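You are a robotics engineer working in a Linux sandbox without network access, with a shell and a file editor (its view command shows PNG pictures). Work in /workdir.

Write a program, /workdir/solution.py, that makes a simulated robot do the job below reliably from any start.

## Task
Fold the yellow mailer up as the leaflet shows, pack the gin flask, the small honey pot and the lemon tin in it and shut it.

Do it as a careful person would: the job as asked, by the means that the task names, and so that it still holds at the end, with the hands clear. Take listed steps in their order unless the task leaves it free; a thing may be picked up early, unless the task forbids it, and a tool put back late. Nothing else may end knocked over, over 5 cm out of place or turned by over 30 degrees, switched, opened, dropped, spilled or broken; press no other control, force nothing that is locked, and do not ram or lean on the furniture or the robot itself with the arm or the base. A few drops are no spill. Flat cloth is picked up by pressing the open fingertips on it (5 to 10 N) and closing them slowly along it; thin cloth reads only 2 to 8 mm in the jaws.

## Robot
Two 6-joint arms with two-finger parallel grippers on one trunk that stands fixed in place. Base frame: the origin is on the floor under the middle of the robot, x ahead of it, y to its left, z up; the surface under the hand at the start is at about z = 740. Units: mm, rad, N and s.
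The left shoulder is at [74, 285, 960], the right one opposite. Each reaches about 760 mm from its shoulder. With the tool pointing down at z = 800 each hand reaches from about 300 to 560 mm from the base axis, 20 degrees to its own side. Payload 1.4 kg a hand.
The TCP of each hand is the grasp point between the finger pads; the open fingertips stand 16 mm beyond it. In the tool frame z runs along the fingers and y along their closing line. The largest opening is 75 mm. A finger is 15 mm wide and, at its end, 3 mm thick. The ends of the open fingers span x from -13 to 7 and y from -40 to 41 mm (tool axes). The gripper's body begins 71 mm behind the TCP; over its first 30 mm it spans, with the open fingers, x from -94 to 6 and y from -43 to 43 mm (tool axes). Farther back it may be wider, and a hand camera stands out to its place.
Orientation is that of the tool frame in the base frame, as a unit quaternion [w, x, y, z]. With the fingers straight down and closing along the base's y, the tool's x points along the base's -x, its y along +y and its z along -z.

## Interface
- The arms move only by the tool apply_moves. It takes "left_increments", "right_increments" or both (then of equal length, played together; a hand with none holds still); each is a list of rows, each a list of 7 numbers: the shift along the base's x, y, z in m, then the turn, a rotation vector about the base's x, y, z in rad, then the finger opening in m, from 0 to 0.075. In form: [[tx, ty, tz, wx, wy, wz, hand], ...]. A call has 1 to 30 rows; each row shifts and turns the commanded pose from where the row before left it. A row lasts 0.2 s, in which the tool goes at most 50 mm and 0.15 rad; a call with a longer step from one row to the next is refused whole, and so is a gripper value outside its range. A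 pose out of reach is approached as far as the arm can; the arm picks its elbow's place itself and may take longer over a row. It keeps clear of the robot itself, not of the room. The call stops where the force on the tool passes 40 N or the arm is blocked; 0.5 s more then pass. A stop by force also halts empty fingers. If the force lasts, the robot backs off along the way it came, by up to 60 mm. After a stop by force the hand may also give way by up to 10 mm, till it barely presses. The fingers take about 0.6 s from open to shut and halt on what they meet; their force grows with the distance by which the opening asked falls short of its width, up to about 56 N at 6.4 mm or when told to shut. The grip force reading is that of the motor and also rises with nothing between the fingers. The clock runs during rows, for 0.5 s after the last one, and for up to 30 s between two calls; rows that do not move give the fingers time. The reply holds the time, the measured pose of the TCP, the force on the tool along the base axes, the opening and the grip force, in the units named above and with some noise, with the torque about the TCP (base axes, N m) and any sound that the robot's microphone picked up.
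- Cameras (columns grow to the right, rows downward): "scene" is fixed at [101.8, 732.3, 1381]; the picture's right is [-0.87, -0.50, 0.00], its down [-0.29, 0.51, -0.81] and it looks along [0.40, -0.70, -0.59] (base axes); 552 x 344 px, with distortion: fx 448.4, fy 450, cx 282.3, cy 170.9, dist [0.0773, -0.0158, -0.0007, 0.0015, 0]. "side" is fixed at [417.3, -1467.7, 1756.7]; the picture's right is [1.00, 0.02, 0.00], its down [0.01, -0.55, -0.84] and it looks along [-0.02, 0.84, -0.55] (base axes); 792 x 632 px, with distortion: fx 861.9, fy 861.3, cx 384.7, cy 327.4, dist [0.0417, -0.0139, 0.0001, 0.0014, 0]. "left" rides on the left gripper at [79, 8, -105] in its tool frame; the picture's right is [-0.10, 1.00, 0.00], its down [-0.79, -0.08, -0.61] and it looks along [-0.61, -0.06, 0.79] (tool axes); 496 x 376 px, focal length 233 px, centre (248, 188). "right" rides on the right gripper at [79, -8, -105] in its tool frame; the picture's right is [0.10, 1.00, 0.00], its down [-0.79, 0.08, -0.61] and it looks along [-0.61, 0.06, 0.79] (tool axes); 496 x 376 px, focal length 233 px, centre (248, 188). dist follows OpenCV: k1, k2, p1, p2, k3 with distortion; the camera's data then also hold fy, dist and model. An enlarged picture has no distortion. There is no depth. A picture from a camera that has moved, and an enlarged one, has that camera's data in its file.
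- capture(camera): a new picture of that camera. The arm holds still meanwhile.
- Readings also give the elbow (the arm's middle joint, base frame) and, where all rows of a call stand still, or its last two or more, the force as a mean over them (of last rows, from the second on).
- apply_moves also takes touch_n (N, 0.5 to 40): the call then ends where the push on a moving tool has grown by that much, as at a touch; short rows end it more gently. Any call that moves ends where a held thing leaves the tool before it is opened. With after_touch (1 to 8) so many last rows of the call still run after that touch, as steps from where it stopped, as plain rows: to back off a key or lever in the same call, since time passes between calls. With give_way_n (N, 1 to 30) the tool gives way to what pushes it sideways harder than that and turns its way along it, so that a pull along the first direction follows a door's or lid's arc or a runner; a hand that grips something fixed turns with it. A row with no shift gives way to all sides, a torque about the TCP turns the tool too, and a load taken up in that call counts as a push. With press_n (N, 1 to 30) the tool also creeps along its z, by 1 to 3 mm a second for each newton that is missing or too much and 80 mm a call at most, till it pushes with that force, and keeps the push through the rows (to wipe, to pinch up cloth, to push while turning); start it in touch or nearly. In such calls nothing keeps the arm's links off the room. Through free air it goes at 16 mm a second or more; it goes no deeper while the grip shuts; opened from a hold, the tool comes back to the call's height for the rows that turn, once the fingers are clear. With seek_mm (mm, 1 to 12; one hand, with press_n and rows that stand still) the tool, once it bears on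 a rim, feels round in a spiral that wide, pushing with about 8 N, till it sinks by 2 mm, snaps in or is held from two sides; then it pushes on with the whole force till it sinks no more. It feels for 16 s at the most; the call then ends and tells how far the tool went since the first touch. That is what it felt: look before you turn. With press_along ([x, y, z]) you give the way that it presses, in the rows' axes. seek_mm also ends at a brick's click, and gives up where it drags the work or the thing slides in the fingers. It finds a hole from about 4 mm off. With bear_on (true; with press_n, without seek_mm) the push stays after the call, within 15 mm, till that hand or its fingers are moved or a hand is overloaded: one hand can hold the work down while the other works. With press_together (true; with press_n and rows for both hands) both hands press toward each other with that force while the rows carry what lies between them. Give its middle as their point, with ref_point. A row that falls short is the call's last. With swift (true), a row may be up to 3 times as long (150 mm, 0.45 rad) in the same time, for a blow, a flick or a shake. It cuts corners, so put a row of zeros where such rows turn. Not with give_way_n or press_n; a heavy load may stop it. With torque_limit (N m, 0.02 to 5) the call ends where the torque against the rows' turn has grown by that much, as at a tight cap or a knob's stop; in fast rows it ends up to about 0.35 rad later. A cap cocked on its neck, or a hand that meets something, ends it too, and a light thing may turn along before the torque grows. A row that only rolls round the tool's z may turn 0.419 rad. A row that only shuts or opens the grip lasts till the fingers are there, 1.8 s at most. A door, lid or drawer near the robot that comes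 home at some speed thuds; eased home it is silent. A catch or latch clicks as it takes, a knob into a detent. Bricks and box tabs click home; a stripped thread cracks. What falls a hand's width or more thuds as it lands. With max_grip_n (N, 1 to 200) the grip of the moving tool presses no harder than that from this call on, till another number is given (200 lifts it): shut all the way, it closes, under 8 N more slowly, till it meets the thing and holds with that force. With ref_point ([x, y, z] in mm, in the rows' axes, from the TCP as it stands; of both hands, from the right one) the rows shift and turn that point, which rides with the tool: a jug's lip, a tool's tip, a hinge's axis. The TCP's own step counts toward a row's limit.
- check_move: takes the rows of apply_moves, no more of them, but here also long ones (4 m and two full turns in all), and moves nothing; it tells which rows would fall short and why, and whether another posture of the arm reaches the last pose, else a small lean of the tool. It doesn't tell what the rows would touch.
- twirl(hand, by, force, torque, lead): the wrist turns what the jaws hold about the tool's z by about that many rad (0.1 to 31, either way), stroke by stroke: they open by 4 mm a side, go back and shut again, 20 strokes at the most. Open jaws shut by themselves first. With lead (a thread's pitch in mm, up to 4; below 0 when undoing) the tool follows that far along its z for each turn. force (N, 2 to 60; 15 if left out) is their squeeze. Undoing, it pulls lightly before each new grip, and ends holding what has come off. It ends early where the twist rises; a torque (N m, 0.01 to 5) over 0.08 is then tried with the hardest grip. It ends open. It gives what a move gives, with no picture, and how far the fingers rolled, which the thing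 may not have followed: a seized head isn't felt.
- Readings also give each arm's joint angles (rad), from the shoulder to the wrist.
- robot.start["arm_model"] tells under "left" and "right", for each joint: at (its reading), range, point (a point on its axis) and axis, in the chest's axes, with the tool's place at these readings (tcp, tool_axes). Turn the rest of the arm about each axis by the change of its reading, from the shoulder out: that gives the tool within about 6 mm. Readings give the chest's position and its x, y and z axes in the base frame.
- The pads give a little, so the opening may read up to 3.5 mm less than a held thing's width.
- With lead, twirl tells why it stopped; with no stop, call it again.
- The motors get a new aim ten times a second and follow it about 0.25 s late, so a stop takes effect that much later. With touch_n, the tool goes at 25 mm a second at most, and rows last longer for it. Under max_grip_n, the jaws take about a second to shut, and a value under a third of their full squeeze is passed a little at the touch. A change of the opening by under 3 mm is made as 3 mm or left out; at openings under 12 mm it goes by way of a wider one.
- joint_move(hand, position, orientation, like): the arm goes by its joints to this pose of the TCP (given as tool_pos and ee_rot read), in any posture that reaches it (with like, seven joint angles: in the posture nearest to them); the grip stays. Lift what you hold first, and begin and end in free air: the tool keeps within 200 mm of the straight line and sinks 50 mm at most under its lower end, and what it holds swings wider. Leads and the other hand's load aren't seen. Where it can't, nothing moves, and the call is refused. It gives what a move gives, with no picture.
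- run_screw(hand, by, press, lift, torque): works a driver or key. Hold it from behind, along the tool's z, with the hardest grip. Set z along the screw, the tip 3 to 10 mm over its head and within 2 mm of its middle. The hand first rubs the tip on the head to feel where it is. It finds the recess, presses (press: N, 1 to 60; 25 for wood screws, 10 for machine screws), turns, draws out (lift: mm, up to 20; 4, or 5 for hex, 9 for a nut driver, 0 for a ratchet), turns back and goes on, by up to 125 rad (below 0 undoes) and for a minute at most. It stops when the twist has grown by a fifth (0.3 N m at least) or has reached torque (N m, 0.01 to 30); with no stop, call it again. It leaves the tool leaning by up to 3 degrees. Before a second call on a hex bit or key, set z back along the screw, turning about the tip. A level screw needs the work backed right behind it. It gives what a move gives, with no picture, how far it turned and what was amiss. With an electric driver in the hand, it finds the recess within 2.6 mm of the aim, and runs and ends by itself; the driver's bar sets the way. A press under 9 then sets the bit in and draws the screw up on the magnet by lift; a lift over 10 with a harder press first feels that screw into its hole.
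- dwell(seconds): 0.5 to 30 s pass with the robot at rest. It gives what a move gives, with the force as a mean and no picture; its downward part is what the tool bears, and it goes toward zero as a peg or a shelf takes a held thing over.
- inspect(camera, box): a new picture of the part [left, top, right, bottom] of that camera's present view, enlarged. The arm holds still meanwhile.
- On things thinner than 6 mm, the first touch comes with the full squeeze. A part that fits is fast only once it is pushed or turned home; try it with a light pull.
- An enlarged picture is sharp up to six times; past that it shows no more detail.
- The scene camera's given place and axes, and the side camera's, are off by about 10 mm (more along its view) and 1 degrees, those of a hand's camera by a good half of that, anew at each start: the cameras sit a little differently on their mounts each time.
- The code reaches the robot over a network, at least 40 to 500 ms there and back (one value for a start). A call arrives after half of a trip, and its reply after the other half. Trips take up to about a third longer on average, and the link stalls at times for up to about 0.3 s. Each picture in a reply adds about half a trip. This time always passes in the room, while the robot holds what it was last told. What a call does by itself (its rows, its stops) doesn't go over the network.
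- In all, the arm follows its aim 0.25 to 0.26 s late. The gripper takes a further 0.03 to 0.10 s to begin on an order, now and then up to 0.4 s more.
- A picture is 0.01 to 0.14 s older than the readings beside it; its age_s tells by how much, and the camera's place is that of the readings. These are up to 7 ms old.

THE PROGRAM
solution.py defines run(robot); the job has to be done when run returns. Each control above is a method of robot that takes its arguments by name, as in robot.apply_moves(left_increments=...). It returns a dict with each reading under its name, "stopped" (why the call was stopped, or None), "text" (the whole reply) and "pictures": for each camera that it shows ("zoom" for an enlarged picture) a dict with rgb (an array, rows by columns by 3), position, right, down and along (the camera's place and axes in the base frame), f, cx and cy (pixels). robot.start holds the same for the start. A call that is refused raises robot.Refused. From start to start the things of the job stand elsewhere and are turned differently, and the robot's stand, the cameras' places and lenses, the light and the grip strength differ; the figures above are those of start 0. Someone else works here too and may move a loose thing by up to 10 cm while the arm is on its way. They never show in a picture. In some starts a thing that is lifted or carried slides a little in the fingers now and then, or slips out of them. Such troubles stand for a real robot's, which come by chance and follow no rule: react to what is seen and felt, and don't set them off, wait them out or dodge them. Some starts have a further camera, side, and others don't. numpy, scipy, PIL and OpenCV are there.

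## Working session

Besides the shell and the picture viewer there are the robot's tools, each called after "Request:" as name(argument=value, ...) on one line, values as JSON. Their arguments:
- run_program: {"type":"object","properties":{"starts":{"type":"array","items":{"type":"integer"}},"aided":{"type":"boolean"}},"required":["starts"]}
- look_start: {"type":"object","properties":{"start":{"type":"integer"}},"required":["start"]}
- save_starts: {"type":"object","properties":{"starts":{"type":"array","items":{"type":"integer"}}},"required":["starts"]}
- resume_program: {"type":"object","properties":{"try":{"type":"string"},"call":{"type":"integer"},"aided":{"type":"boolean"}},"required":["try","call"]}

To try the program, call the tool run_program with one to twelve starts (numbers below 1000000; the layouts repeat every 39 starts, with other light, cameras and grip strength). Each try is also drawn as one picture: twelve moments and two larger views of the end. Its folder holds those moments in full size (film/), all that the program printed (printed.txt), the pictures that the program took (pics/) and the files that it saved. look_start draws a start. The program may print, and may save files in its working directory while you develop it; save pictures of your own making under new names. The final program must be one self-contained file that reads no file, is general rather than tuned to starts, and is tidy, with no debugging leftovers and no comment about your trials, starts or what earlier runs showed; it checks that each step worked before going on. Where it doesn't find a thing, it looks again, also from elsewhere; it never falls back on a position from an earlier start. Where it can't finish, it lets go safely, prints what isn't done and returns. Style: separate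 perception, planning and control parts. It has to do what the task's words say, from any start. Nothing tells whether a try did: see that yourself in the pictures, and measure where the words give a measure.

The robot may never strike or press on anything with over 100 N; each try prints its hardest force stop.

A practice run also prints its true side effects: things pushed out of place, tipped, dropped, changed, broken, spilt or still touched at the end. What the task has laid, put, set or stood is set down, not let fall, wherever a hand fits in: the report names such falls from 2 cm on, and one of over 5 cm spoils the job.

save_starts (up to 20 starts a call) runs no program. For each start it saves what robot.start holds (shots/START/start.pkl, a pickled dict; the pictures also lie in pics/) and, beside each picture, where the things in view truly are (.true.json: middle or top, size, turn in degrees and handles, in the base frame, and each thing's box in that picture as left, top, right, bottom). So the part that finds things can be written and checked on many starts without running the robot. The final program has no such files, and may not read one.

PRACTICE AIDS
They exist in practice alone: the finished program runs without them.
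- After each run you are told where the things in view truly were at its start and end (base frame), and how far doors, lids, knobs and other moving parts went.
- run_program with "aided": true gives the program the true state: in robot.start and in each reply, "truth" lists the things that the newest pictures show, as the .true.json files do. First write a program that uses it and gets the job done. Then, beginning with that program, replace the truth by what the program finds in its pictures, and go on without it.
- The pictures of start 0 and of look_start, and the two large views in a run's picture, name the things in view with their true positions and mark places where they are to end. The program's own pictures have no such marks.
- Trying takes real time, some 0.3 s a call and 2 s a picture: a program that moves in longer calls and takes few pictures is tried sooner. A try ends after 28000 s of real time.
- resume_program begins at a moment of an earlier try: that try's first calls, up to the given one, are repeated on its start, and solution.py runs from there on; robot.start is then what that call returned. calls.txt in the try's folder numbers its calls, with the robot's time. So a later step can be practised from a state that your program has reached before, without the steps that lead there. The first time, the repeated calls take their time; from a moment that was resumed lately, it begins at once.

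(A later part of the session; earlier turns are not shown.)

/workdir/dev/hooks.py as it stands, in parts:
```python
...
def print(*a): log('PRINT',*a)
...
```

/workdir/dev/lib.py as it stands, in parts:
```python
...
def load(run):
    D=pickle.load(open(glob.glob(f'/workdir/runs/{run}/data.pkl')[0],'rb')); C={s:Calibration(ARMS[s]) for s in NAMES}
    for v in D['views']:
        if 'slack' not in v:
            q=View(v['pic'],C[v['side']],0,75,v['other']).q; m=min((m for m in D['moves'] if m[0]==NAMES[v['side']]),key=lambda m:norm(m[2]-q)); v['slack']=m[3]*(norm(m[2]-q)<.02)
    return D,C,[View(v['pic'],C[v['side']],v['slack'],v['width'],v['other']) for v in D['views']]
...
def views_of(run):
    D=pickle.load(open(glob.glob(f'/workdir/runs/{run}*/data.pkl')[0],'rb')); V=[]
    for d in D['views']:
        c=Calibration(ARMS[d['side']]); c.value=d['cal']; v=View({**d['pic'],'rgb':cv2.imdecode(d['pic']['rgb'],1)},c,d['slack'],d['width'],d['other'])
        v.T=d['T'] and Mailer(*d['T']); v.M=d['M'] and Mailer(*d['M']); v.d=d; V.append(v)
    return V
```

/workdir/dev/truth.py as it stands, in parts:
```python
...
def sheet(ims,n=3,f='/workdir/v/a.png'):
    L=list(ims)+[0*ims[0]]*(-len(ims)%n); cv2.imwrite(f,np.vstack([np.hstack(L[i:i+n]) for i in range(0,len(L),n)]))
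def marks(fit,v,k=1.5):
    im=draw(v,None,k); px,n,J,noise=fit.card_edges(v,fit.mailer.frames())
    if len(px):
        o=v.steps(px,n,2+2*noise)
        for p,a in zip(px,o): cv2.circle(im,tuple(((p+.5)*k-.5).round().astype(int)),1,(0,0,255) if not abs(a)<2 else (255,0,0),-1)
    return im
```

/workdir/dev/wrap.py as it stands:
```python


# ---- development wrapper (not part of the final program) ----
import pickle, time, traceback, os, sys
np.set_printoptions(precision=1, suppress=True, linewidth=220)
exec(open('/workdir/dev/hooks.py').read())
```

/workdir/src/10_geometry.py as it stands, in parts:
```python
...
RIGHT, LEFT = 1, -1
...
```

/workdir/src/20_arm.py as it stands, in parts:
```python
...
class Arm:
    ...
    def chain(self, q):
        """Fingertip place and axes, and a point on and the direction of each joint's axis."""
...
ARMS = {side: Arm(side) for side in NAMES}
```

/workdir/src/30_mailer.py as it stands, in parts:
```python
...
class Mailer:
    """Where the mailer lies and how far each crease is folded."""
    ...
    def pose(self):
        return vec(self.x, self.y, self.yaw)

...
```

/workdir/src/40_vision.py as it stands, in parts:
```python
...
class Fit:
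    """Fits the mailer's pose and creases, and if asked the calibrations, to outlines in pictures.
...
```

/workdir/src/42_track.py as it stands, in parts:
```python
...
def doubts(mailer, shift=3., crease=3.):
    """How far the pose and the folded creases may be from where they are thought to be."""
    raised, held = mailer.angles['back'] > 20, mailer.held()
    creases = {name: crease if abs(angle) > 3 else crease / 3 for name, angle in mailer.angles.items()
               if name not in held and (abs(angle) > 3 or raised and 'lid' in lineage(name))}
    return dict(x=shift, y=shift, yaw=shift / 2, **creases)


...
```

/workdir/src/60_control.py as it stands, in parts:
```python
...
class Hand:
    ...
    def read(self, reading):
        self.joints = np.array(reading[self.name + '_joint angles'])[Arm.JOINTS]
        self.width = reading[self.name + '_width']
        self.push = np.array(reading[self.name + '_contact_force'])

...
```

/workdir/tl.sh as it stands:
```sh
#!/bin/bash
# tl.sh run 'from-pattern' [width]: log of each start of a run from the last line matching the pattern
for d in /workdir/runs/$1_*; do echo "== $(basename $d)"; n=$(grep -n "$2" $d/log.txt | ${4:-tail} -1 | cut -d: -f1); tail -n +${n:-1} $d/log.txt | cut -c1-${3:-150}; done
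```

```bash
cd /workdir; ./tl.sh 106 'DO lock_second' 150
```

```text
== 106_start12
47 SURVEY [389.3  78.6 -99. ] [ 287.  832. -495.  654.] [array([568.2, 244.7])] flask:[417. 498.]e4 pot:[ 473. -328.]e2 tin:[ 430. -207.]e1
47 DO crease_ear s=1 e=1 f=1 w=1 p=0 0.1s
  50 v20 look press_base l q0.92/151 d[3.3 0.7 0. ] tip[-0.7 -1.1 -0.3] err[2.9 0.7 0.2] 
  54 v21 look scoop r q0.93/107 d[-2.1  1.4  0.1] tip[ 1.5 -0.3 -0.1] err[0.8 2.  0.4] 
 75 v27 STOCK q0.94 [388.  78. -99.] err[ 0.6 -0.9  0.3]  | beR=96 
75 DO park s=1 n=tin g=[15. 10.] t=[ 380. -375.] y=15.0 0.5s
 90 v30 STOCK q0.95 [388.  78. -99.] err[ 0.4 -0.9  0.3]  | beR=96 
90 DO slide_by_ear s=1 e=1 f=1 w=1 p=10 p=[410.   0. -90.] 0.1s
  94 v31 look pinch_ear r q0.98/121 d[-0.6  2.3  0.1] tip[-0.4 -0.5 -0. ] err[-0.2  1.4  0.3] 
  99 v32 look drag r q0.91/98 d[-4.3 -2.3  0.6] tip[0. 0. 0.] err[1.4 1.3 0.1] 
 106 v34 STOCK q0.97 [405.   6. -90.] err[-0.  -1.8 -0.2]  | beR=89 
106 DO crease_ear s=1 e=1 f=1 w=-1 p=0 0.1s
  108 v35 look press_base l q0.95/146 d[2.3 0.9 0.3] tip[-0.9 -0.2 -0.3] err[ 2.3 -0.9  0.1] 
  111 v36 look scoop r q0.93/105 d[-1.3  1.7 -0.2] tip[ 0.9 -0.9 -0.3] err[ 0.9  0.8 -0.1] 
 124 v38 STOCK q0.97 [405.   6. -90.] err[-0.5 -1.8 -0.1]  | feR=95 beR=89 
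124 DO crease_ear s=-1 e=-1 f=1 w=-1 p=0 0.1s
  126 v39 look press_base r q0.95/189 d[-0.1  1.1 -0. ] tip[-0.3  0.2 -0.6] err[-0.6 -0.6 -0.1] 
  129 v40 look scoop l q0.92/85 d[-0.6  0.3  0.2] tip[ 0.4 -0.2  0.6] err[-1.2 -0.4  0.1] 
 141 v42 STOCK q0.97 [404.   6. -89.] err[-0.3 -2.1  0. ]  | feR=95 beR=89 feL=96 
141 DO crease_ear s=-1 e=-1 f=1 w=1 p=0 0.1s
  143 v43 look press_base r q0.85/202 d[-0.3  1.5 -0. ] tip[ 0.  -0.2 -0.3] err[-0.6 -0.5 -0. ] 
  147 v44 look scoop l q0.95/106 d[0.4 2.  0.1] tip[-0.   0.2  1.2] err[-0.2  1.5  0. ] 
 162 v46 STOCK q0.97 [405.   6. -90.] err[-0.4 -1.9 -0.1]  | feR=95 beR=89 feL=95 beL=96 
162 DO crease_flap s=1 p=0 0.1s
  164 v47 look press_base l q0.95/201 d[0.5 0.5 0.1] tip[-0.2  0.3 -0.3] err[ 0.1 -1.4 -0. ] 
  167 v48 look scoop r q0.90/115 d[0.7 2.5 0. ] tip[-0.5 -0.7  0.4] err[0.8 1.1 0. ] 
 177 v50 STOCK q0.97 [405.   6. -90.] err[-0.5 -1.8 -0.1]  | feR=95 beR=89 tR=16 iR=3 feL=95 beL=96 
177 DO crease_flap s=-1 p=0 0.0s
  179 v51 look press_base r q0.94/192 d[-0.6  0.7  0. ] tip[ 0.   0.1 -0.3] err[-1.1 -1.1 -0.1] 
  182 v52 look scoop l q0.90/127 d[ 0.1  2.4 -0. ] tip[ 0.2 -0.6  0.2] err[-1.   1.3 -0. ] 
 192 v54 STOCK q0.98 [405.   6. -90.] err[-0.3 -1.7 -0. ]  | feR=95 beR=89 tR=16 iR=3 feL=95 beL=96 tL=13 iL=3 
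192 DO crease_front_wall s=-1 s=[(-20, 46), (-14, 94)] 0.1s
  195 v55 look pinch_ear r q0.96/208 d[0.7 1.  0. ] tip[-0.4 -0.1 -0.2] err[ 0.4 -0.6  0. ] 
  201 v56 look relay r q0.96/91 d[-1.4 -0.2  0.2] tip[0. 0. 0.] err[ 0.1 -1.9  0.1] 
  204 v57 look pinch_ear l q0.92/259 d[-0.8 -0.  -0.1] tip[ 0.6  0.1 -0.4] err[-0.7 -1.9 -0. ] front=40/46
 218 v59 STOCK q0.98 [407.   6. -89.] err[-0.4 -1.9  0. ]  | front=46 feR=90 beR=89 tR=16 iR=3 feL=90 beL=96 tL=13 iL=3 
218 DO lock_first_side s=1 s=[(45, 43), (52, 90)] s=25 0.3s
  221 v60 look pinch_ear r q0.95/123 d[-0.3  2.2  0.2] tip[-0.3 -0.1  0.3] err[-0.7  0.3  0.3] 
  226 v61 look relay r q0.94/80 d[ 2.5 -2.9  0.6] tip[0. 0. 0.] err[ 0.9 -1.6  0.7] 
  229 v62 look pinch_ear l q0.97/95 d[-0.3  1.1 -1.2] tip[ 0.2 -0.2 -0.2] err[ 0.6 -0.5 -0.3] 
  237 v63 look stand_wall r q0.91/116 d[ 0.1 -1.3  1. ] tip[-0.   0.3 -0.5] err[ 0.7 -1.8  0.7] 
  246 v64 look stand_wall r q0.85/101 d[-0.9 -0.6  0.8] tip[0. 0. 0.] err[ 0.7 -2.4  0.6] 
  249 v65 look crease_sid r q0.87/129 d[-0.2  1.4  0. ] tip[-0.4 -2.2 -1.3] err[ 0.5 -1.   1.3] 
  262 v66 look roll_side r q0.89/105 d[-0.1 -0.5  0.7] tip[ 0.5  0.9 -0.2] err[ 0.4 -0.5  2. ] tR=50/35 iR=3/10
PRINT Setback while trying to lock the first side: the tabs did not click.
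   at ['lock_first_side:2161', 'roll_side:2129', 'require:1605'] front=92 back=88 feR=90 beR=90 oR=90 tR=57 iR=112 feL=89 beL=81 tL=13 iL=4
END calls 295 cpu 15 clock 677.4
== 106_start29
309 DO lock_second_side s=-1 0.2s
  312 v69 look pinch_side r q0.85/238 d[1.1 1.5 0.1] tip[-0.3 -0.   0.3] err[ 1.9 -0.6 -0.1] 
  319 v70 look lock_secon l q0.95/225 d[ 0.2 -0.1 -0.2] tip[-0.6  0.1  0.1] err[ 0.1 -0.6 -0.4] 
  322 v71 look crease_sid l q0.87/155 d[ 0.1  1.2 -1.2] tip[-0.4 -1.8 -0.4] err[-1.7 -0.4 -0.8] 
  335 v72 look roll_side l q0.94/140 d[ 0.2 -0.1 -0.2] tip[-0.5  0.1  0.1] err[-1.5 -0.5 -0.9] tL=53/48
341 STOP None ['left hand out of reach, approached as far as the arm can: row 1 (row 1: the arm would meet the other arm; short by 5.0 mm and 0.035 ra
343 STOP stopped in row 2 (left hand): the held thing left the tool; the commanded pose is now the measured one [] squeeze_side:2139<roll_side:2129<lo
349 heard: click, click
351 STOP None ["left hand out of reach, approached as far as the arm can: row 1 (row 1: the arm can't take that pose from this posture; short by 0.0 m
 360 v74 STOCK q0.87 [407. -30. -91.] err[ 0.  -1.7 -0.1]  | lid=0 tuck=-0 wR=0 wL=1 
360 DO slide_by_side s=1 e=1 p=35 p=[395.   0. -45.] 0.1s
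  364 v75 look pinch_side r q0.85/275 d[1.8 1.  0.6] tip[-0.5  0.2 -0.1] err[ 1.8 -0.7  0.6] 
  372 v76 look drag r q0.91/148 d[-2.5  1.7 -0.3] tip[0. 0. 0.] err[ 0.1 -2.   0.6] 
 378 v78 STOCK q0.90 [393.   5. -46.] err[-2.7 -1.7 -0.2]  | lid=0 tuck=-0 wR=0 wL=1 
378 DO pack_flask s=-1 g=[ 0 10] 0.1s
  391 v80 look stow l q0.57/120 d[ 1.  -0.3  0.2] tip[0. 0. 0.] err[-1.7 -2.   0.1] 
  . 396 stow l -30,-4,32 lag 2,0,1 w53.8 box 2,2,-0 front=89 back=90 feR=90 beR=90 oR=90 tR=79 iR=100 feL=90 beL=90 oL=90 tL=80 iL=100
  . 397 stow l -30,-3,14 lag 2,0,2 w53.8 
  . 398 stow l -28,-2,7 lag -0,-1,-3 w53.8 
  . 399 stow l -28,-1,8 lag -0,-1,-3 w63.4 box 0,-2,1 lid=-2
  . 400 stow l -28,-5,77 lag 0,-1,-0 w63.7 
 405 v82 STOCK q0.91 [390.   4. -45.] err[-3.  -1.3  0.1]  | lid=-2 tuck=-0 wR=0 wL=1 flask[-23.  -1.  12.]y1
405 DO make_room s=-1 p=10 0.0s
  408 v83 look make_room l q0.63/111 d[ 1.1 -1.3 -0.2] tip[0. 0. 0.] err[-1.9 -2.6 -0.2] 
  . 410 make_roo l -27,-37,12 lag -0,1,-0 w0.0 box 2,3,0
  . 411 make_roo l -26,-28,14 lag -1,5,-2 w30.2 
  . 412 make_roo l -27,-27,73 lag 0,0,2 w0.0 
 417 v85 STOCK q0.92 [390.   3. -45.] err[-1.9 -1.1 -0.1]  | lid=-1 tuck=-0 wR=0 wL=1 flask[-21.  21.  12.]y-2
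417 DO slide_by_side s=1 e=1 p=35 p=[ 395.    0. -120.] 0.2s
  420 v86 look pinch_side r q0.86/259 d[2.5 0.1 0.5] tip[-0.5  0.1 -0.1] err[ 0.5 -1.   0.5] 
  426 v87 look drag r q0.55/171 d[-6.6 -1.9 -0.5] tip[0. 0. 0.] err[-6.  -0.2 -0.8] 
 433 v89 STOCK q0.86 [ 392.    1. -119.] err[ 1.1 -1.8  0.6] tuck=5/-0 | lid=-1 tuck=-0 wR=0 wL=1 flask[-21.  21.  12.]y-1
433 DO pack_round s=1 n=pot g=[15. 16.] 0.1s
443 STOP None ['right hand out of reach, approached as far as the arm can: row 21 (row 21: the arm would meet the other arm; short by 11.0 mm and 0.01
444 STOP None ['left hand out of reach, approached as far as the arm can: row 1 (row 1: the arm would meet the other arm; short by 5.0 mm and 0.017 ra
445 STOP None ['right hand out of reach, approached as far as the arm can: row 1 (row 1: the arm would meet the other arm; short by 14.0 mm and 0.017 
446 STOP None ['right hand out of reach, approached as far as the arm can: row 1 (row 1: the arm would meet the other arm; short by 16.0 mm and 0.017 
PRINT Setback while trying to pack the pot: a row fell short.
   at ['pack_round:2237', 'stow:2197', 'approach:1744', 'travel:1740'] front=89 back=89 feR=90 beR=90 oR=90 tR=79 iR=100 feL=90 beL=90 oL=90 tL=80 iL=
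END calls 446 cpu 25 clock 993.6
```

```bash
cd /workdir; python3 - <<'E'
exec(open('/workdir/dev/lib.py').read())
V=views_of('106_start29')
ims=[]
for i in (80,83,87,88,89,84):
    v=V[i]; f=Fit(v.T,doubts(v.T,1,1),[v]); print(i,round(f.quality,2),f.expected); ims.append(marks(f,v,1))
sheet(ims,3)
d=pickle.load(open('runs/106_start29/s433.pkl','rb')); qL=d['hands'][LEFT][0]['q']; M=Mailer(*d['mailer'])
print(ARMS[LEFT].pose(qL)[0], ARMS[LEFT].chain(qL)[2])
E
tail -5 runs/106_start29/calls.txt | cut -c1-300
```

```text
80 0.64 114
83 0.64 111
87 0.83 151
88 0.85 285
89 0.91 337
84 0.92 343
[331.5 162.8 960.1] [[  60.   300.   960. ]
 [  78.6  292.7  960. ]
 [  64.   298.4 1223.5]
 [ 298.4  205.8 1214.6]
 [ 318.8  197.8 1143.9]
 [ 318.8  197.8 1143.9]]
442 986.3 s apply_moves
443 991.1 s apply_moves
444 991.9 s apply_moves
445 992.7 s apply_moves
446 993.6 s apply_moves
```

View /workdir/v/a.png

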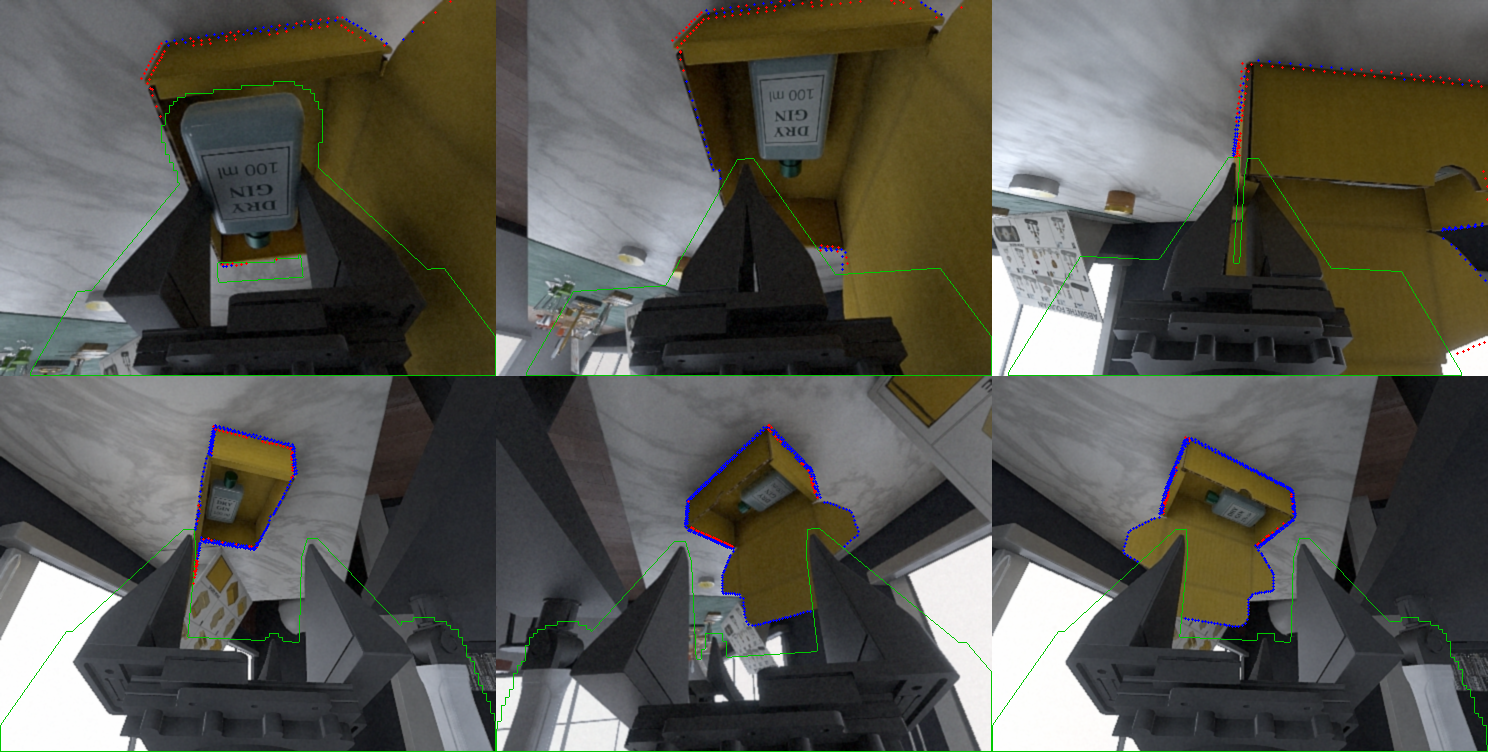

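```bash
cd /workdir && wc -l src/*.py && cat dev/opt.py && cat build.sh && cat tl.sh && cat src/76_walls.py
```

```text
   115 src/10_geometry.py
   112 src/20_arm.py
   166 src/30_mailer.py
   382 src/40_vision.py
    54 src/42_track.py
   149 src/45_find.py
   380 src/50_plan.py
   419 src/60_control.py
   102 src/70_survey.py
    51 src/72_things.py
    96 src/74_flat.py
   160 src/76_walls.py
    53 src/78_pack.py
   113 src/80_lid.py
   182 src/90_job.py
  2534 total
dict(cheat=1,setbacks=1,freeze=1,looks=1,trace=('stow','make_room','twist_wings','fold_wing','crease_tuck','lower_lid','press_lid','back_up'),until='x')
#!/bin/bash
cd /workdir; cat src/*.py > solution.py
[ "$1" = final ] || cat dev/wrap.py >> solution.py
python3 -c "import ast;ast.parse(open('solution.py').read())"
#!/bin/bash
# tl.sh run 'from-pattern' [width]: log of each start of a run from the last line matching the pattern
for d in /workdir/runs/$1_*; do echo "== $(basename $d)"; n=$(grep -n "$2" $d/log.txt | ${4:-tail} -1 | cut -d: -f1); tail -n +${n:-1} $d/log.txt | cut -c1-${3:-150}; done

# ======================================================================================
# Skills: standing the walls and locking the sides
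# ======================================================================================

FRONT_STROKES = ([(-20, 46), (-14, 94)], [(-8, 46), (-4, 94)], [(-14, 28), (-6, 61), (-4, 94)], [(-24, 28), (-16, 61), (-12, 94)])
SPLAY = 9
BACK_STROKES = ([(45, 43), (52, 90)], [(44, 26), (48, 60), (52, 90)])


def swing_wall(stance, wall, to, weight, splay=0.):
    """Turn a wall about its crease by the ear that the hand holds; splay turns the ear outward meanwhile."""
    start, rise = stance.now, stance.angle(WALLS[wall])
    hinge = vec(90, 54 * wall, 0), vec(0, cos(rise), wall * sin(rise))
    shares = np.linspace(0, 1, int(abs(to - rise) / 6) + 2)[1:]
    stance.move(*[start.swung(*hinge, splay * min(2 * share, 1)).swung(hinge[0], wall * X, share * (to - rise), force=-weight * Z)
                  for share in shares], step=10)
    stance.expect({WALLS[wall]: to, WALLS[wall] + ' ear': 90 - splay})


def relay(stance, wall, strokes, **last_grip):
    """Raise a wall by its ears in strokes (the hand's pitch and the wall's angle at the end), the hands taking turns.

    The given stance makes the last grip; its stroke is left to the caller.
    """
    strokes = [(pitch, to) for pitch, to in strokes if to > stance.angle(WALLS[wall]) + 8]
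    turns, before = (stance, Stance(stance.rig, -stance.side)), None
    for left, (pitch, to) in zip(range(len(strokes) - 1, -1, -1), strokes):
        pinch_ear(turns[left % 2], wall, pitch - wall * (to - stance.angle(WALLS[wall])), **({} if left else last_grip))
        if before:
            before.release(28, 48)
        if left:
            before = turns[left % 2]
            swing_wall(before, wall, to, 4)
            before.look({WALLS[wall]: 5}, shift=8)


def crease_front_wall(rig, side, strokes):
    """Fold the front wall right up and let it spring back half way."""
    stance = Stance(rig, side)
    relay(stance, -1, strokes)
    swing_wall(stance, -1, 94, 5)
    swing_wall(stance, -1, 58, 0)
    stance.release(28, 55)
    stance.expect({'front': 45})


def stand_walls(worker, holder, strokes, slant):
    """Stand both walls up. The holder ends holding a back ear, and the front wall's ear wedged beside it."""
    relay(holder, 1, strokes, along=17.5, up=19)
    worker.approach(lambda: on_front_wall(worker.angle('front'), slant, 30).back(32), {'front': 5})
    worker.move(on_front_wall(worker.angle('front'), slant), step=12)
    worker.pinch(0.8, 5.5, 'the front wall')
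    worker.move(*[on_front_wall(rise, slant) for rise in np.linspace(worker.angle('front'), 92, 7)[1:]], step=8)
    worker.expect({'front': 90})
    swing_wall(holder, 1, 91, 4, SPLAY)
    holder.move(Goal(force=-12 * Z))
    worker.release(40, 40)
    worker.expect({'back': 88})
    worker.look({'front': 12})
    worker.rig.require(worker.angle('front') > 80, 'the front wall did not stay up')


def crease_side(worker):
    """Stand the outer wall up and bend its top over, from under the inner wall; let it spring back."""
    def step(outer, top, inner, radius, roll):
        place, direction = on_inner_wall(outer, top, inner, radius)
        return outer_tip_at(place, roll, 44), direction

    worker.approach(lambda: outer_tip_at((232, 0, 34), 42, 44), shift=1.5, exact=False)
    worker.move(outer_tip_at((226, 0, 5), 42, 44), free=True)
    worker.rig.settle(worker.side)
    worker.move(outer_tip_at((208, 0, 5), 42, 44), step(0, 14, 0, 42, 42)[0], step=6)
    rising = [(0, 14, 0, 42, 42), (10, 36, 3, 39, 42), (45, 42, 6, 36, 35), (90, 48, 8, 36, 25), (92, 92, 10, 36, 15)]
    worker.follow([step(*key) for key in between(rising, (1, 2, 2, 2))], 0.3)
    falling = between([(92, 90, 10, 36, 15), (42, 35, 0, 36, 35)], [6])
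    worker.move(*[step(*key)[0] for key in falling], Goal(force=NO_FORCE), step=15)
    worker.move(worker.now.back(45))
    worker.expect({'outer': 46, 'top': 45, 'inner': 3})


def roll_side(worker):
    """With a finger on either side, roll the inner wall over the ears and squeeze it home."""
    def inside(*shape):
        return on_inner_wall(*shape, 2.5)[0]

    def lead(*shape, **rest):
        return astride_wall(inside(*shape, 34) + (48, 0, -34), inside(*shape, 34), **rest)

    def shape():
        return vec(*map(worker.angle, ('outer', 'top', 'inner')))

    worker.approach(lambda: lead(*shape() - (10, 8, 4)).moved(30 * Z), dict(outer=7, top=9, inner=7), 1, exact=False)
    worker.move(lead(*shape() - (10, 8, 4)), free=True)
    worker.rig.settle(worker.side)
    worker.move(*[lead(*key, force=(-1, 0, -1)) for key in between([shape(), (88, 80, max(6, shape()[2]))], [3])], step=6)
    rolling = [(30, 85, 6, 35), (30, 95, 12, 36), (28, 97, 25, 38), (26, 97, 40, 40), (22, 95, 58, 43)]
    worker.move(*[astride_wall((95, 0, height), inside(90, *key), force=(-1, 0, -2)) for height, *key in rolling
                  if key[1] >= min(shape()[2], 58)], step=6)
    worker.expect(LOCKED)
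    worker.rig.heard = ''
    worker.rig.require(norm(worker.lag()) < 20, 'the inner wall did not roll over')
    worker.rig.require(any(squeeze_side(worker) for _ in range(3)), 'the tabs did not click')
    worker.move(Goal((90, -10, 45), facing(0, 30), 26), Goal((90, -10, 78)))


def squeeze_side(worker):
    """Squeeze the two walls together and bear down on them; tells whether the tabs clicked."""
    def clicked():
        return worker.rig.confirm('click' in worker.rig.heard)

    worker.move(outer_tip_at((97, 0, 18), -5, 26, force=NO_FORCE), hold=2, max_grip_n=200)
    worker.move(outer_tip_at((97, 0, 18), -5, 14), hold=1)
    worker.move(Goal(width=0), hold=3)
    worker.move(Goal(width=0), hold=3, max_grip_n=10)
    for weight in (8, 13, 17, 21):
        if not clicked():
            worker.move(Goal(force=-weight * Z), hold=1)
    worker.move(Goal(force=NO_FORCE), max_grip_n=200)
    worker.move(Goal(width=26), hold=3)
    return clicked()


def pinch_side(holder, pitch=35):
    holder.approach(lambda: Goal((90, -4, 36), facing(0, pitch), 30).back(45))
    holder.move(Goal((90, -4, 36)), step=12)
    holder.pinch(6, 12, 'a side wall')


def lock_first_side(rig, side, strokes, slant):
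    worker, holder = Stance(rig, side), Stance(rig, -side)
    stand_walls(worker, holder, strokes, slant)
    if worker.angle('outer') < 25:
        crease_side(worker)
    roll_side(worker)
    holder.move(holder.now.swung(vec(90, 54, 0), Z, -SPLAY - 3, force=NO_FORCE), step=5)
    holder.expect({'back ear': 90})
    holder.release(18, 48)


def lock_second_side(rig, side):
    worker, holder = Stance(rig, side), Stance(rig, -side)
    pinch_side(holder)
    holder.move(Goal(force=-5 * Z))
    if worker.angle('outer') < 25:
        worker.approach(lambda: Goal((115, -20, 60), leaning(25, 35), 0), shift=1.5, exact=False)
        pokes = [(x, y, 28) for y in (-20, 18) for x in (110, 80, 110)]
        worker.move(*map(Goal, pokes), Goal((125, 0, 60)), step=12)
        crease_side(worker)
    roll_side(worker)
    holder.release(30, 50)


def slide_by_side(rig, side, end, pitch, poses):
    stance = Stance(rig, side, end)
    rest(rig, -side)
    pinch_side(stance, pitch)
    drag(stance, poses)
    stance.release(30, 45)
```

```bash
cd /workdir && cat src/60_control.py
```

```text
# ======================================================================================
# Control
# ======================================================================================

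FELL_SHORT = 'a row fell short'


class Hand:
    """The state of one arm's control. Its soft joints are led by their friction and the wanted push."""
    STIFFNESS = vec(80, 80, 80, 12, 10, 10) * 1000
    FRICTION = vec(5, 11, 9, 7.5, 7, 5.5) / 1000

    def __init__(self, side, reading):
        self.arm, self.name = ARMS[side], NAMES[side]
        self.calibration = Calibration(self.arm)
        self.lag, self.bias, self.load = self.FRICTION.copy(), np.zeros(6), None
        self.read(reading)
        self.reset(self.width)

    def read(self, reading):
        self.joints = np.array(reading[self.name + '_joint angles'])[Arm.JOINTS]
        self.width = reading[self.name + '_width']
        self.push = np.array(reading[self.name + '_contact_force'])

    def true_joints(self):
        return self.joints + self.calibration.offsets(self.joints) - Calibration.PLAY * self.slack

    def reset(self, width):
        """Take up the arm where it is, as the robot does after a stop."""
        self.command, self.slack, self.bias = self.joints.copy(), np.zeros(6), np.zeros(6)
        self.doubt = 0.6
        self.rebase(width)

    def rebase(self, width):
        self.q = self.true_joints()
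        self.goal = Goal(*self.arm.pose(self.q), width, NO_FORCE)

    def tip(self, at=NO_FORCE):
        place, turn = self.pose()
        return place + turn @ at

    def pose(self):
        return self.arm.pose(self.true_joints())

    def opening(self, width):
        """How far the fingers stand apart when told this width."""
        return np.maximum(width, self.load.thing.size[1] if self.load else 0)

    def spheres(self, q, width):
        return self.arm.spheres(q, self.opening(width))

    def give(self, direction, at):
        """How many mm the hand gives way per newton along a direction."""
        levers = self.arm.levers(self.q, self.goal.place + self.goal.turn @ at)
        return ((levers @ direction) ** 2 / self.STIFFNESS).sum()

    def commands(self, path, forces):
        """Joint commands that make the arm follow these true joint angles and push with these forces."""
        slack, slacks = self.slack, []
        for step in np.diff(np.vstack([self.q, path]), axis=0):
            slack = np.clip(slack + step / 0.002, -1, 1)
            slacks.append(slack)
        torque = (self.arm.levers(path) @ forces[..., None])[..., 0]
        readings = path - self.calibration.offsets(path - self.calibration.offsets(path))
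        commands = readings + (self.lag + Calibration.PLAY) * slacks + self.bias + torque / self.STIFFNESS
        return np.clip(commands, Arm.LOW + 0.015, Arm.HIGH - 0.015), slack

    def adapt(self):
        """Learn friction and sag from where a free move ended, and after a stop what the robot took for its command."""
        error = np.clip(self.command - self.joints - self.lag * self.slack - self.bias, -0.012, 0.012)
        self.command, self.doubt = self.command - self.doubt * error, self.doubt / (1 + self.doubt)
        self.lag = np.clip(self.lag + 0.07 * error * self.slack, 0.3 * self.FRICTION, 2.2 * self.FRICTION)
        self.bias = self.bias + 0.07 * error


class Rig:
    """Moves the two hands along checked paths and takes pictures with their cameras."""
    ROOM, GAP, SPARE = -0.01, -2, 0

    def __init__(self, robot):
        self.robot, self.world, self.heard, self.hiccups = robot, World(), '', 0
        self.hands = {side: Hand(side, robot.start) for side in NAMES}

    def hull(self, side):
        hand = self.hands[side]
        return hand.spheres(hand.q, hand.goal.width)

    def move(self, goals, step=25, hold=0, free=False, **options):
        """Lead the hands through their waypoints, side by side; free says that nothing is touched."""
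        goals = {side: way if isinstance(way, list) else [way] for side, way in goals.items()}
        last = {side: self.hands[side].goal for side in goals}
        rows = {side: [] for side in goals}
        for k in range(max(map(len, goals.values()))):
            ahead = {side: way[min(k, len(way) - 1)].after(last[side]) for side, way in goals.items()}
            twist = {side: vector_of(ahead[side].turn @ last[side].turn.T) for side in goals}
            count = max(max(norm(ahead[side].place - last[side].place) / step, norm(twist[side]) / 0.11,
                            norm(ahead[side].force - last[side].force) / 5, 1) for side in goals)
            share = np.linspace(0, 1, int(np.ceil(count)) + 1)[1:]
            for side, (a, b) in ((side, (last[side], ahead[side])) for side in goals):
                rows[side].append((a.place + share[:, None] * (b.place - a.place),
                                   spin(unit(twist[side]), share * norm(twist[side])) @ a.turn,
                                   np.full(len(share), b.width), a.force + share[:, None] * (b.force - a.force)))
            last = ahead
        plans = {}
        for side, parts in rows.items():
            places, turns, widths, forces = (np.concatenate(part) for part in zip(*parts))
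            path, room = ARMS[side].solve(places, turns)
            if room.min() < self.ROOM and room[room.argmin():].min() < room[0] - 1e-3 or room[-1] < self.ROOM:
                raise Infeasible(f'the {NAMES[side]} hand cannot reach')
            plans[side] = path, widths, forces
        self.check(plans)
        self.play(plans, last, hold, free, options)

    def check(self, plans):
        hulls = {side: self.hands[side].spheres(*plans[side][:2]) if side in plans else self.hull(side) for side in NAMES}
        gaps = {'the other arm': arm_gap(hulls[RIGHT], hulls[LEFT]) - 4}
        for side, (path, _, forces) in plans.items():
            commands = self.hands[side].commands(path, forces)[0]
            gaps[f'the robot with its {NAMES[side]} hand'] = body_gap(ARMS[side], commands) - self.SPARE
            gaps[f'the counter with its {NAMES[side]} hand'] = counter_gap(hulls[side]) - self.SPARE
            gaps[f'a fixture with its {NAMES[side]} hand'] = clearance(hulls[side], RADII, self.world.fixtures) - 6 - self.SPARE
        for what, gap in gaps.items():
            if gap.min() < min(self.GAP, gap[0] - 1) or gap[-1] < min(self.GAP, gap[0]):
                raise Infeasible('a move would meet ' + what)

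    def router(self, side, width):
        hand = self.hands[side]
        return Router(hand.arm, hand.calibration.offsets(hand.q), hand.opening(width), self.world.solids(), self.hull(-side), hand.load)

    def travel(self, side, goal):
        """Bring a hand to a pose through free air, round whatever is in the way."""
        hand = self.hands[side]
        goal = replace(goal, force=NO_FORCE).after(hand.goal)
        end, room = hand.arm.solve(goal.place, goal.turn)
        router = self.router(side, goal.width)
        self.require(room > self.ROOM, f'the {hand.name} hand cannot reach', Infeasible)
        self.require(router.gaps(end) > self.GAP - 4, f'the {hand.name} hand has no room', Infeasible)
        stops = self.route(router, hand.q, end)
        if stops is None:
            raise Infeasible(f'the {hand.name} hand finds no free way')
        path = np.vstack([router.line(a, b)[1:] for a, b in zip([hand.q] + stops, stops)])
        self.play({side: (path, np.full(len(path), goal.width), np.zeros((len(path), 3)))}, {side: goal}, 0, True, {})

    def route(self, router, start, end):
        return router.route(start, end)

    def play(self, plans, goals, hold, free, options):
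        """Turn joint paths into rows and send them."""
        commands, slacks, rows = {}, {}, []
        for side, (path, widths, forces) in plans.items():
            hand = self.hands[side]
            commands[side], slacks[side] = hand.commands(path, forces)
            places, turns = hand.arm.pose(np.vstack([hand.command, commands[side]]))
            shifts = np.diff(places - TIP * turns[..., 2], axis=0) / 1000
            twists = vector_of(turns[1:] @ np.swapaxes(turns[:-1], 1, 2))
            rows.append(np.column_stack([shifts, twists, np.clip(widths, 0, OPEN) / 1000]))
        rows = np.stack(rows, 1)
        parts = np.maximum(norm(rows[..., :3]) / 0.049, norm(rows[..., 3:6]) / 0.148).max(1).astype(int) + 1
        rows[..., :6] /= parts[:, None, None]
        rows = np.concatenate([np.repeat(rows, parts, 0)] + [rows[-1:] * np.eye(7)[6]] * hold)
        for first in range(0, len(rows), 30):
            increments = {NAMES[side] + '_increments': rows[first:first + 30, k].tolist() for k, side in enumerate(plans)}
            trouble = self.send(increments, options)
            if trouble:
                return self.interrupted(trouble, goals)
        self.hiccups = 0
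        for side, hand in ((side, self.hands[side]) for side in plans):
            hand.command, hand.slack, hand.q, hand.goal = commands[side][-1], slacks[side], plans[side][0][-1], goals[side]
            if free:
                hand.adapt()

    def send(self, increments, options):
        """Send rows; tells what cut them short, if anything did."""
        try:
            reply = self.robot.apply_moves(**increments, **options)
        except self.robot.Refused as refusal:
            return f'refused: {refusal}'
        for hand in self.hands.values():
            hand.read(reply)
        self.heard += ' '.join(line for line in reply['text'].split('\n') if line.startswith('heard'))
        return reply['stopped'] or (FELL_SHORT if 'short by' in reply['text'] else None)

    def interrupted(self, trouble, goals):
        """After a stop both arms are taken up anew; card that snaps out of the jaws is no reason to give up."""
        wanted = {side: goals.get(side, hand.goal) for side, hand in self.hands.items()}
        for side, hand in self.hands.items():
            hand.reset(wanted[side].width)
        self.hiccups += 1
        if self.hiccups > 3 or not (trouble == FELL_SHORT or 'held thing' in trouble and not any(h.load for h in self.hands.values())):
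            raise Setback(trouble)
        self.move(wanted, step=8)

    def settle(self, side, tolerance=1.8):
        """Repeat the last free waypoint until the hand stands on it."""
        hand = self.hands[side]
        for _ in range(3):
            error = norm(hand.tip() - hand.goal.place)
            if error < tolerance:
                return
            if error > 25:
                raise Setback(f'the {hand.name} hand is held up')
            hand.q, hand.doubt = hand.true_joints(), max(hand.doubt, 0.4 * (error > 4))
            self.move({side: Goal()}, free=True)

    def view(self, side, picture=None):
        """What a hand's camera sees now."""
        hand, other = self.hands[side], self.hands[-side]
        picture = picture or self.robot.capture(camera=hand.name)['pictures'][hand.name]
        q = other.true_joints()
        joints = other.arm.chain(q)[2]
        limbs = np.vstack([np.linspace(joints[k], joints[k + 1], 7) for k in (1, 2)])
        spheres = [np.c_[other.arm.spheres(q, other.width), RADII], np.insert(limbs, 3, 45, 1)]
        if hand.load:
            spheres.append(hand.load.spheres(*hand.pose()))
        return View(picture, hand.calibration, hand.slack, hand.width, np.vstack(spheres))

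    def look(self, side, unsure, shift=3., free=False):
        """Bring what is known of the mailer up to date; unsure gives the creases that may be far off.

        A free hand that sees the mailer well refines its calibration too.
        """
        mailer, hand, view = self.world.mailer, self.hands[side], self.view(side)
        doubt = {**doubts(mailer, shift), **unsure}
        fit = Fit(mailer, doubt, [view])
        self.require(fit.quality > 0.35 or fit.expected < 25, 'the mailer is not as expected')
        if free and fit.quality > 0.7 and fit.found > 40:
            before = hand.true_joints()
            fit = Fit(mailer, doubt, [view], learn=True)
            fit.teach()
            hand.q = hand.q + hand.true_joints() - before
            hand.goal = Goal(*hand.arm.pose(hand.q)).after(hand.goal)
        self.world.mailer = fit.mailer

    def pose(self, side):
        """Where a hand truly is."""
        return self.hands[side].pose()

    def expect(self, mailer):
        self.world.mailer = mailer

    def confirm(self, condition):
        return condition

    def require(self, condition, complaint, kind=Setback):
        if not (condition if kind is Infeasible else self.confirm(condition)):
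            raise kind(complaint)

    def spot(self, side, name):
        """Look closely at a thing that a hand is about to take; tells how far it is from where it was."""
        world, view = self.world, self.view(side)
        thing, colours = world.things.pop(name), Colours(view, world)
        found = polish(thing, [colours])
        if norm(found.foot - thing.foot) > 8 or colours.match(found)[0] < 0.5:
            found = find_things(world.unpacked(), [view], world).get(name)
        self.require(found and norm(found.foot - thing.foot) < 140, f'the {name} is not where it was')
        world.things[name] = found
        return norm(found.foot - thing.foot)

    def keep_clear(self, side, goals, blocks, fingers=True):
        """Make sure that at these waypoints the arm touches none of the blocks, with its fingers or apart from them."""
        hand = self.hands[side]
        goals = [goal.after(hand.goal) for goal in goals]
        q, _ = hand.arm.solve(np.array([goal.place for goal in goals]), np.array([goal.turn for goal in goals]))
        parts = fingers | ~FINGER
        gaps = clearance(hand.spheres(q, [goal.width for goal in goals])[:, parts], RADII[parts], blocks)
        self.require(gaps.min() > self.GAP + self.SPARE / 3, 'the hand has no room', Infeasible)


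class Rehearsal(Rig):
    """Goes through a skill without moving, to learn whether it can be done and what room it takes."""

    def __init__(self, rig, pose=None, things=()):
        world = rig.world
        self.world = replace(world, mailer=world.mailer.at(*(world.mailer.pose if pose is None else pose)), packed=dict(world.packed),
                             things={name: thing for name, thing in world.things.items() if name in things})
        self.hands, self.heard, self.trace = {side: copy.copy(hand) for side, hand in rig.hands.items()}, '', []
        self.ROOM, self.SPARE = (0.035, 3) if pose is None else (0.07, 10)
        self.expect(self.world.mailer)
        for side, hand in self.hands.items() if pose is not None else ():
            hand.goal = resting(side)
            hand.q = hand.arm.solve(hand.goal.place, hand.goal.turn)[0]

    def passes(self, skill):
        try:
            skill(self)
        except Infeasible:
            return False
        return True

    def swept(self):
        """Spheres round all that came low over the counter: x, y, z, radius."""
        parts = [np.insert(part.rim(), 3, 8, 1) if isinstance(part, Mailer) else part for part in self.trace]
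        spheres = np.vstack(parts)
        return spheres[spheres[:, 2] - spheres[:, 3] < TABLE + 60]

    def route(self, router, start, end):
        return [end]

    def travel(self, side, goal):
        count = len(self.trace)
        super().travel(side, goal)
        self.trace[count] = self.trace[count][-len(RADII):]

    def play(self, plans, goals, hold, free, options):
        for side, (path, widths, _) in plans.items():
            hand = self.hands[side]
            hand.q, hand.goal = path[-1], goals[side]
            centres = hand.spheres(path, widths).reshape(-1, 3)
            self.trace.append(np.column_stack([centres, np.tile(RADII, len(path))]))

    def expect(self, mailer):
        self.world.mailer = mailer
        self.trace.append(mailer)

    def pose(self, side):
        return self.hands[side].goal.place, self.hands[side].goal.turn

    def settle(self, side, tolerance=None):
        pass

    def look(self, side, unsure, shift=None, free=None):
        pass

    def spot(self, side, name):
        return 0

    def confirm(self, condition):
        return True


class Stance:
    """One hand at one end of the mailer.

    Skills are written in the mailer's frame, for its right end. A stance mirrors them to the
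    left end, and with flip from front to back.
    """

    def __init__(self, rig, side, end=None, flip=1):
        self.rig, self.side, self.end, self.flip, self.hand = rig, side, end or side, flip, rig.hands[side]
        self.handed = vec(1, self.end * flip, 1)

    @property
    def frame(self):
        return self.rig.world.mailer.turn * [self.end, self.flip, 1]

    @property
    def now(self):
        """The hand's last waypoint."""
        goal, frame = self.hand.goal, self.frame
        return Goal((goal.place - self.rig.world.mailer.centre) @ frame, frame.T @ goal.turn * self.handed, goal.width)

    def lag(self):
        """The way from the hand to its last waypoint."""
        return (self.hand.goal.place - self.rig.pose(self.side)[0]) @ self.frame

    def outward(self, goal):
        """A waypoint of this stance in the base frame."""
        frame, centre = self.frame, self.rig.world.mailer.centre
        maps = dict(place=lambda v: centre + frame @ v, turn=lambda v: frame @ v * self.handed,
                    force=lambda v: frame @ v, at=lambda v: v * self.handed)
        return replace(goal, **{key: f(getattr(goal, key)) for key, f in maps.items() if getattr(goal, key) is not None})

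    def crease(self, name):
        if self.flip < 0:
            name = name.replace('front', 'back') if 'front' in name else name.replace('back', 'front')
        return name if name in PANELS else name + ENDS[self.end]

    def angle(self, name):
        return self.rig.world.mailer.angles[self.crease(name)]

    def expect(self, angles):
        self.rig.expect(self.rig.world.mailer.bent({self.crease(name): angle for name, angle in angles.items()}))

    def look(self, unsure=(), shift=3., free=False):
        self.rig.look(self.side, {self.crease(name): doubt for name, doubt in dict(unsure).items()}, shift, free)

    def move(self, *goals, **options):
        self.rig.move({self.side: [self.outward(goal) for goal in goals]}, **options)

    def travel(self, goal):
        self.rig.travel(self.side, self.outward(goal))

    def approach(self, aim, unsure=(), shift=3., exact=True):
        """Travel to the waypoint that aim() gives and look; if exact, stand where it then is."""
        self.travel(aim())
        self.look(unsure, shift, free=True)
        if exact:
            self.move(aim(), free=True)
            self.rig.settle(self.side)

    def pinch(self, low, high, what):
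        """Shut the fingers and make sure by their opening that they hold something."""
        self.move(Goal(width=0), hold=3, max_grip_n=200)
        self.rig.require(low < self.hand.width < high, f'the fingers missed {what}')

    def release(self, width, distance):
        self.move(Goal(width=width, force=NO_FORCE), hold=2)
        self.move(self.now.back(distance))

    def keep_clear(self, goals, panels, fingers=True):
        blocks = [block for block in self.rig.world.mailer.blocks() if block.name.startswith(panels)]
        self.rig.keep_clear(self.side, [self.outward(goal) for goal in goals], blocks, fingers)

    def follow(self, steps, force=0., most=16.):
        """Push through waypoints, each with its direction, as hard as it takes to keep up with them."""
        for goal, direction in steps:
            self.move(replace(goal, force=force * direction), step=6)
            at = NO_FORCE if goal.at is None else goal.at * self.handed
            lag = (self.outward(goal).place - self.hand.tip(at)) @ self.frame @ direction
            force = np.clip(force + 0.8 * lag / self.hand.give(self.frame @ direction, at), 0, most)
        return force


def together(rig, moves, **options):
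    """Move both hands at once; moves gives the waypoints for each stance."""
    rig.move({stance.side: [stance.outward(goal) for goal in goals] for stance, goals in moves.items()}, **options)
```

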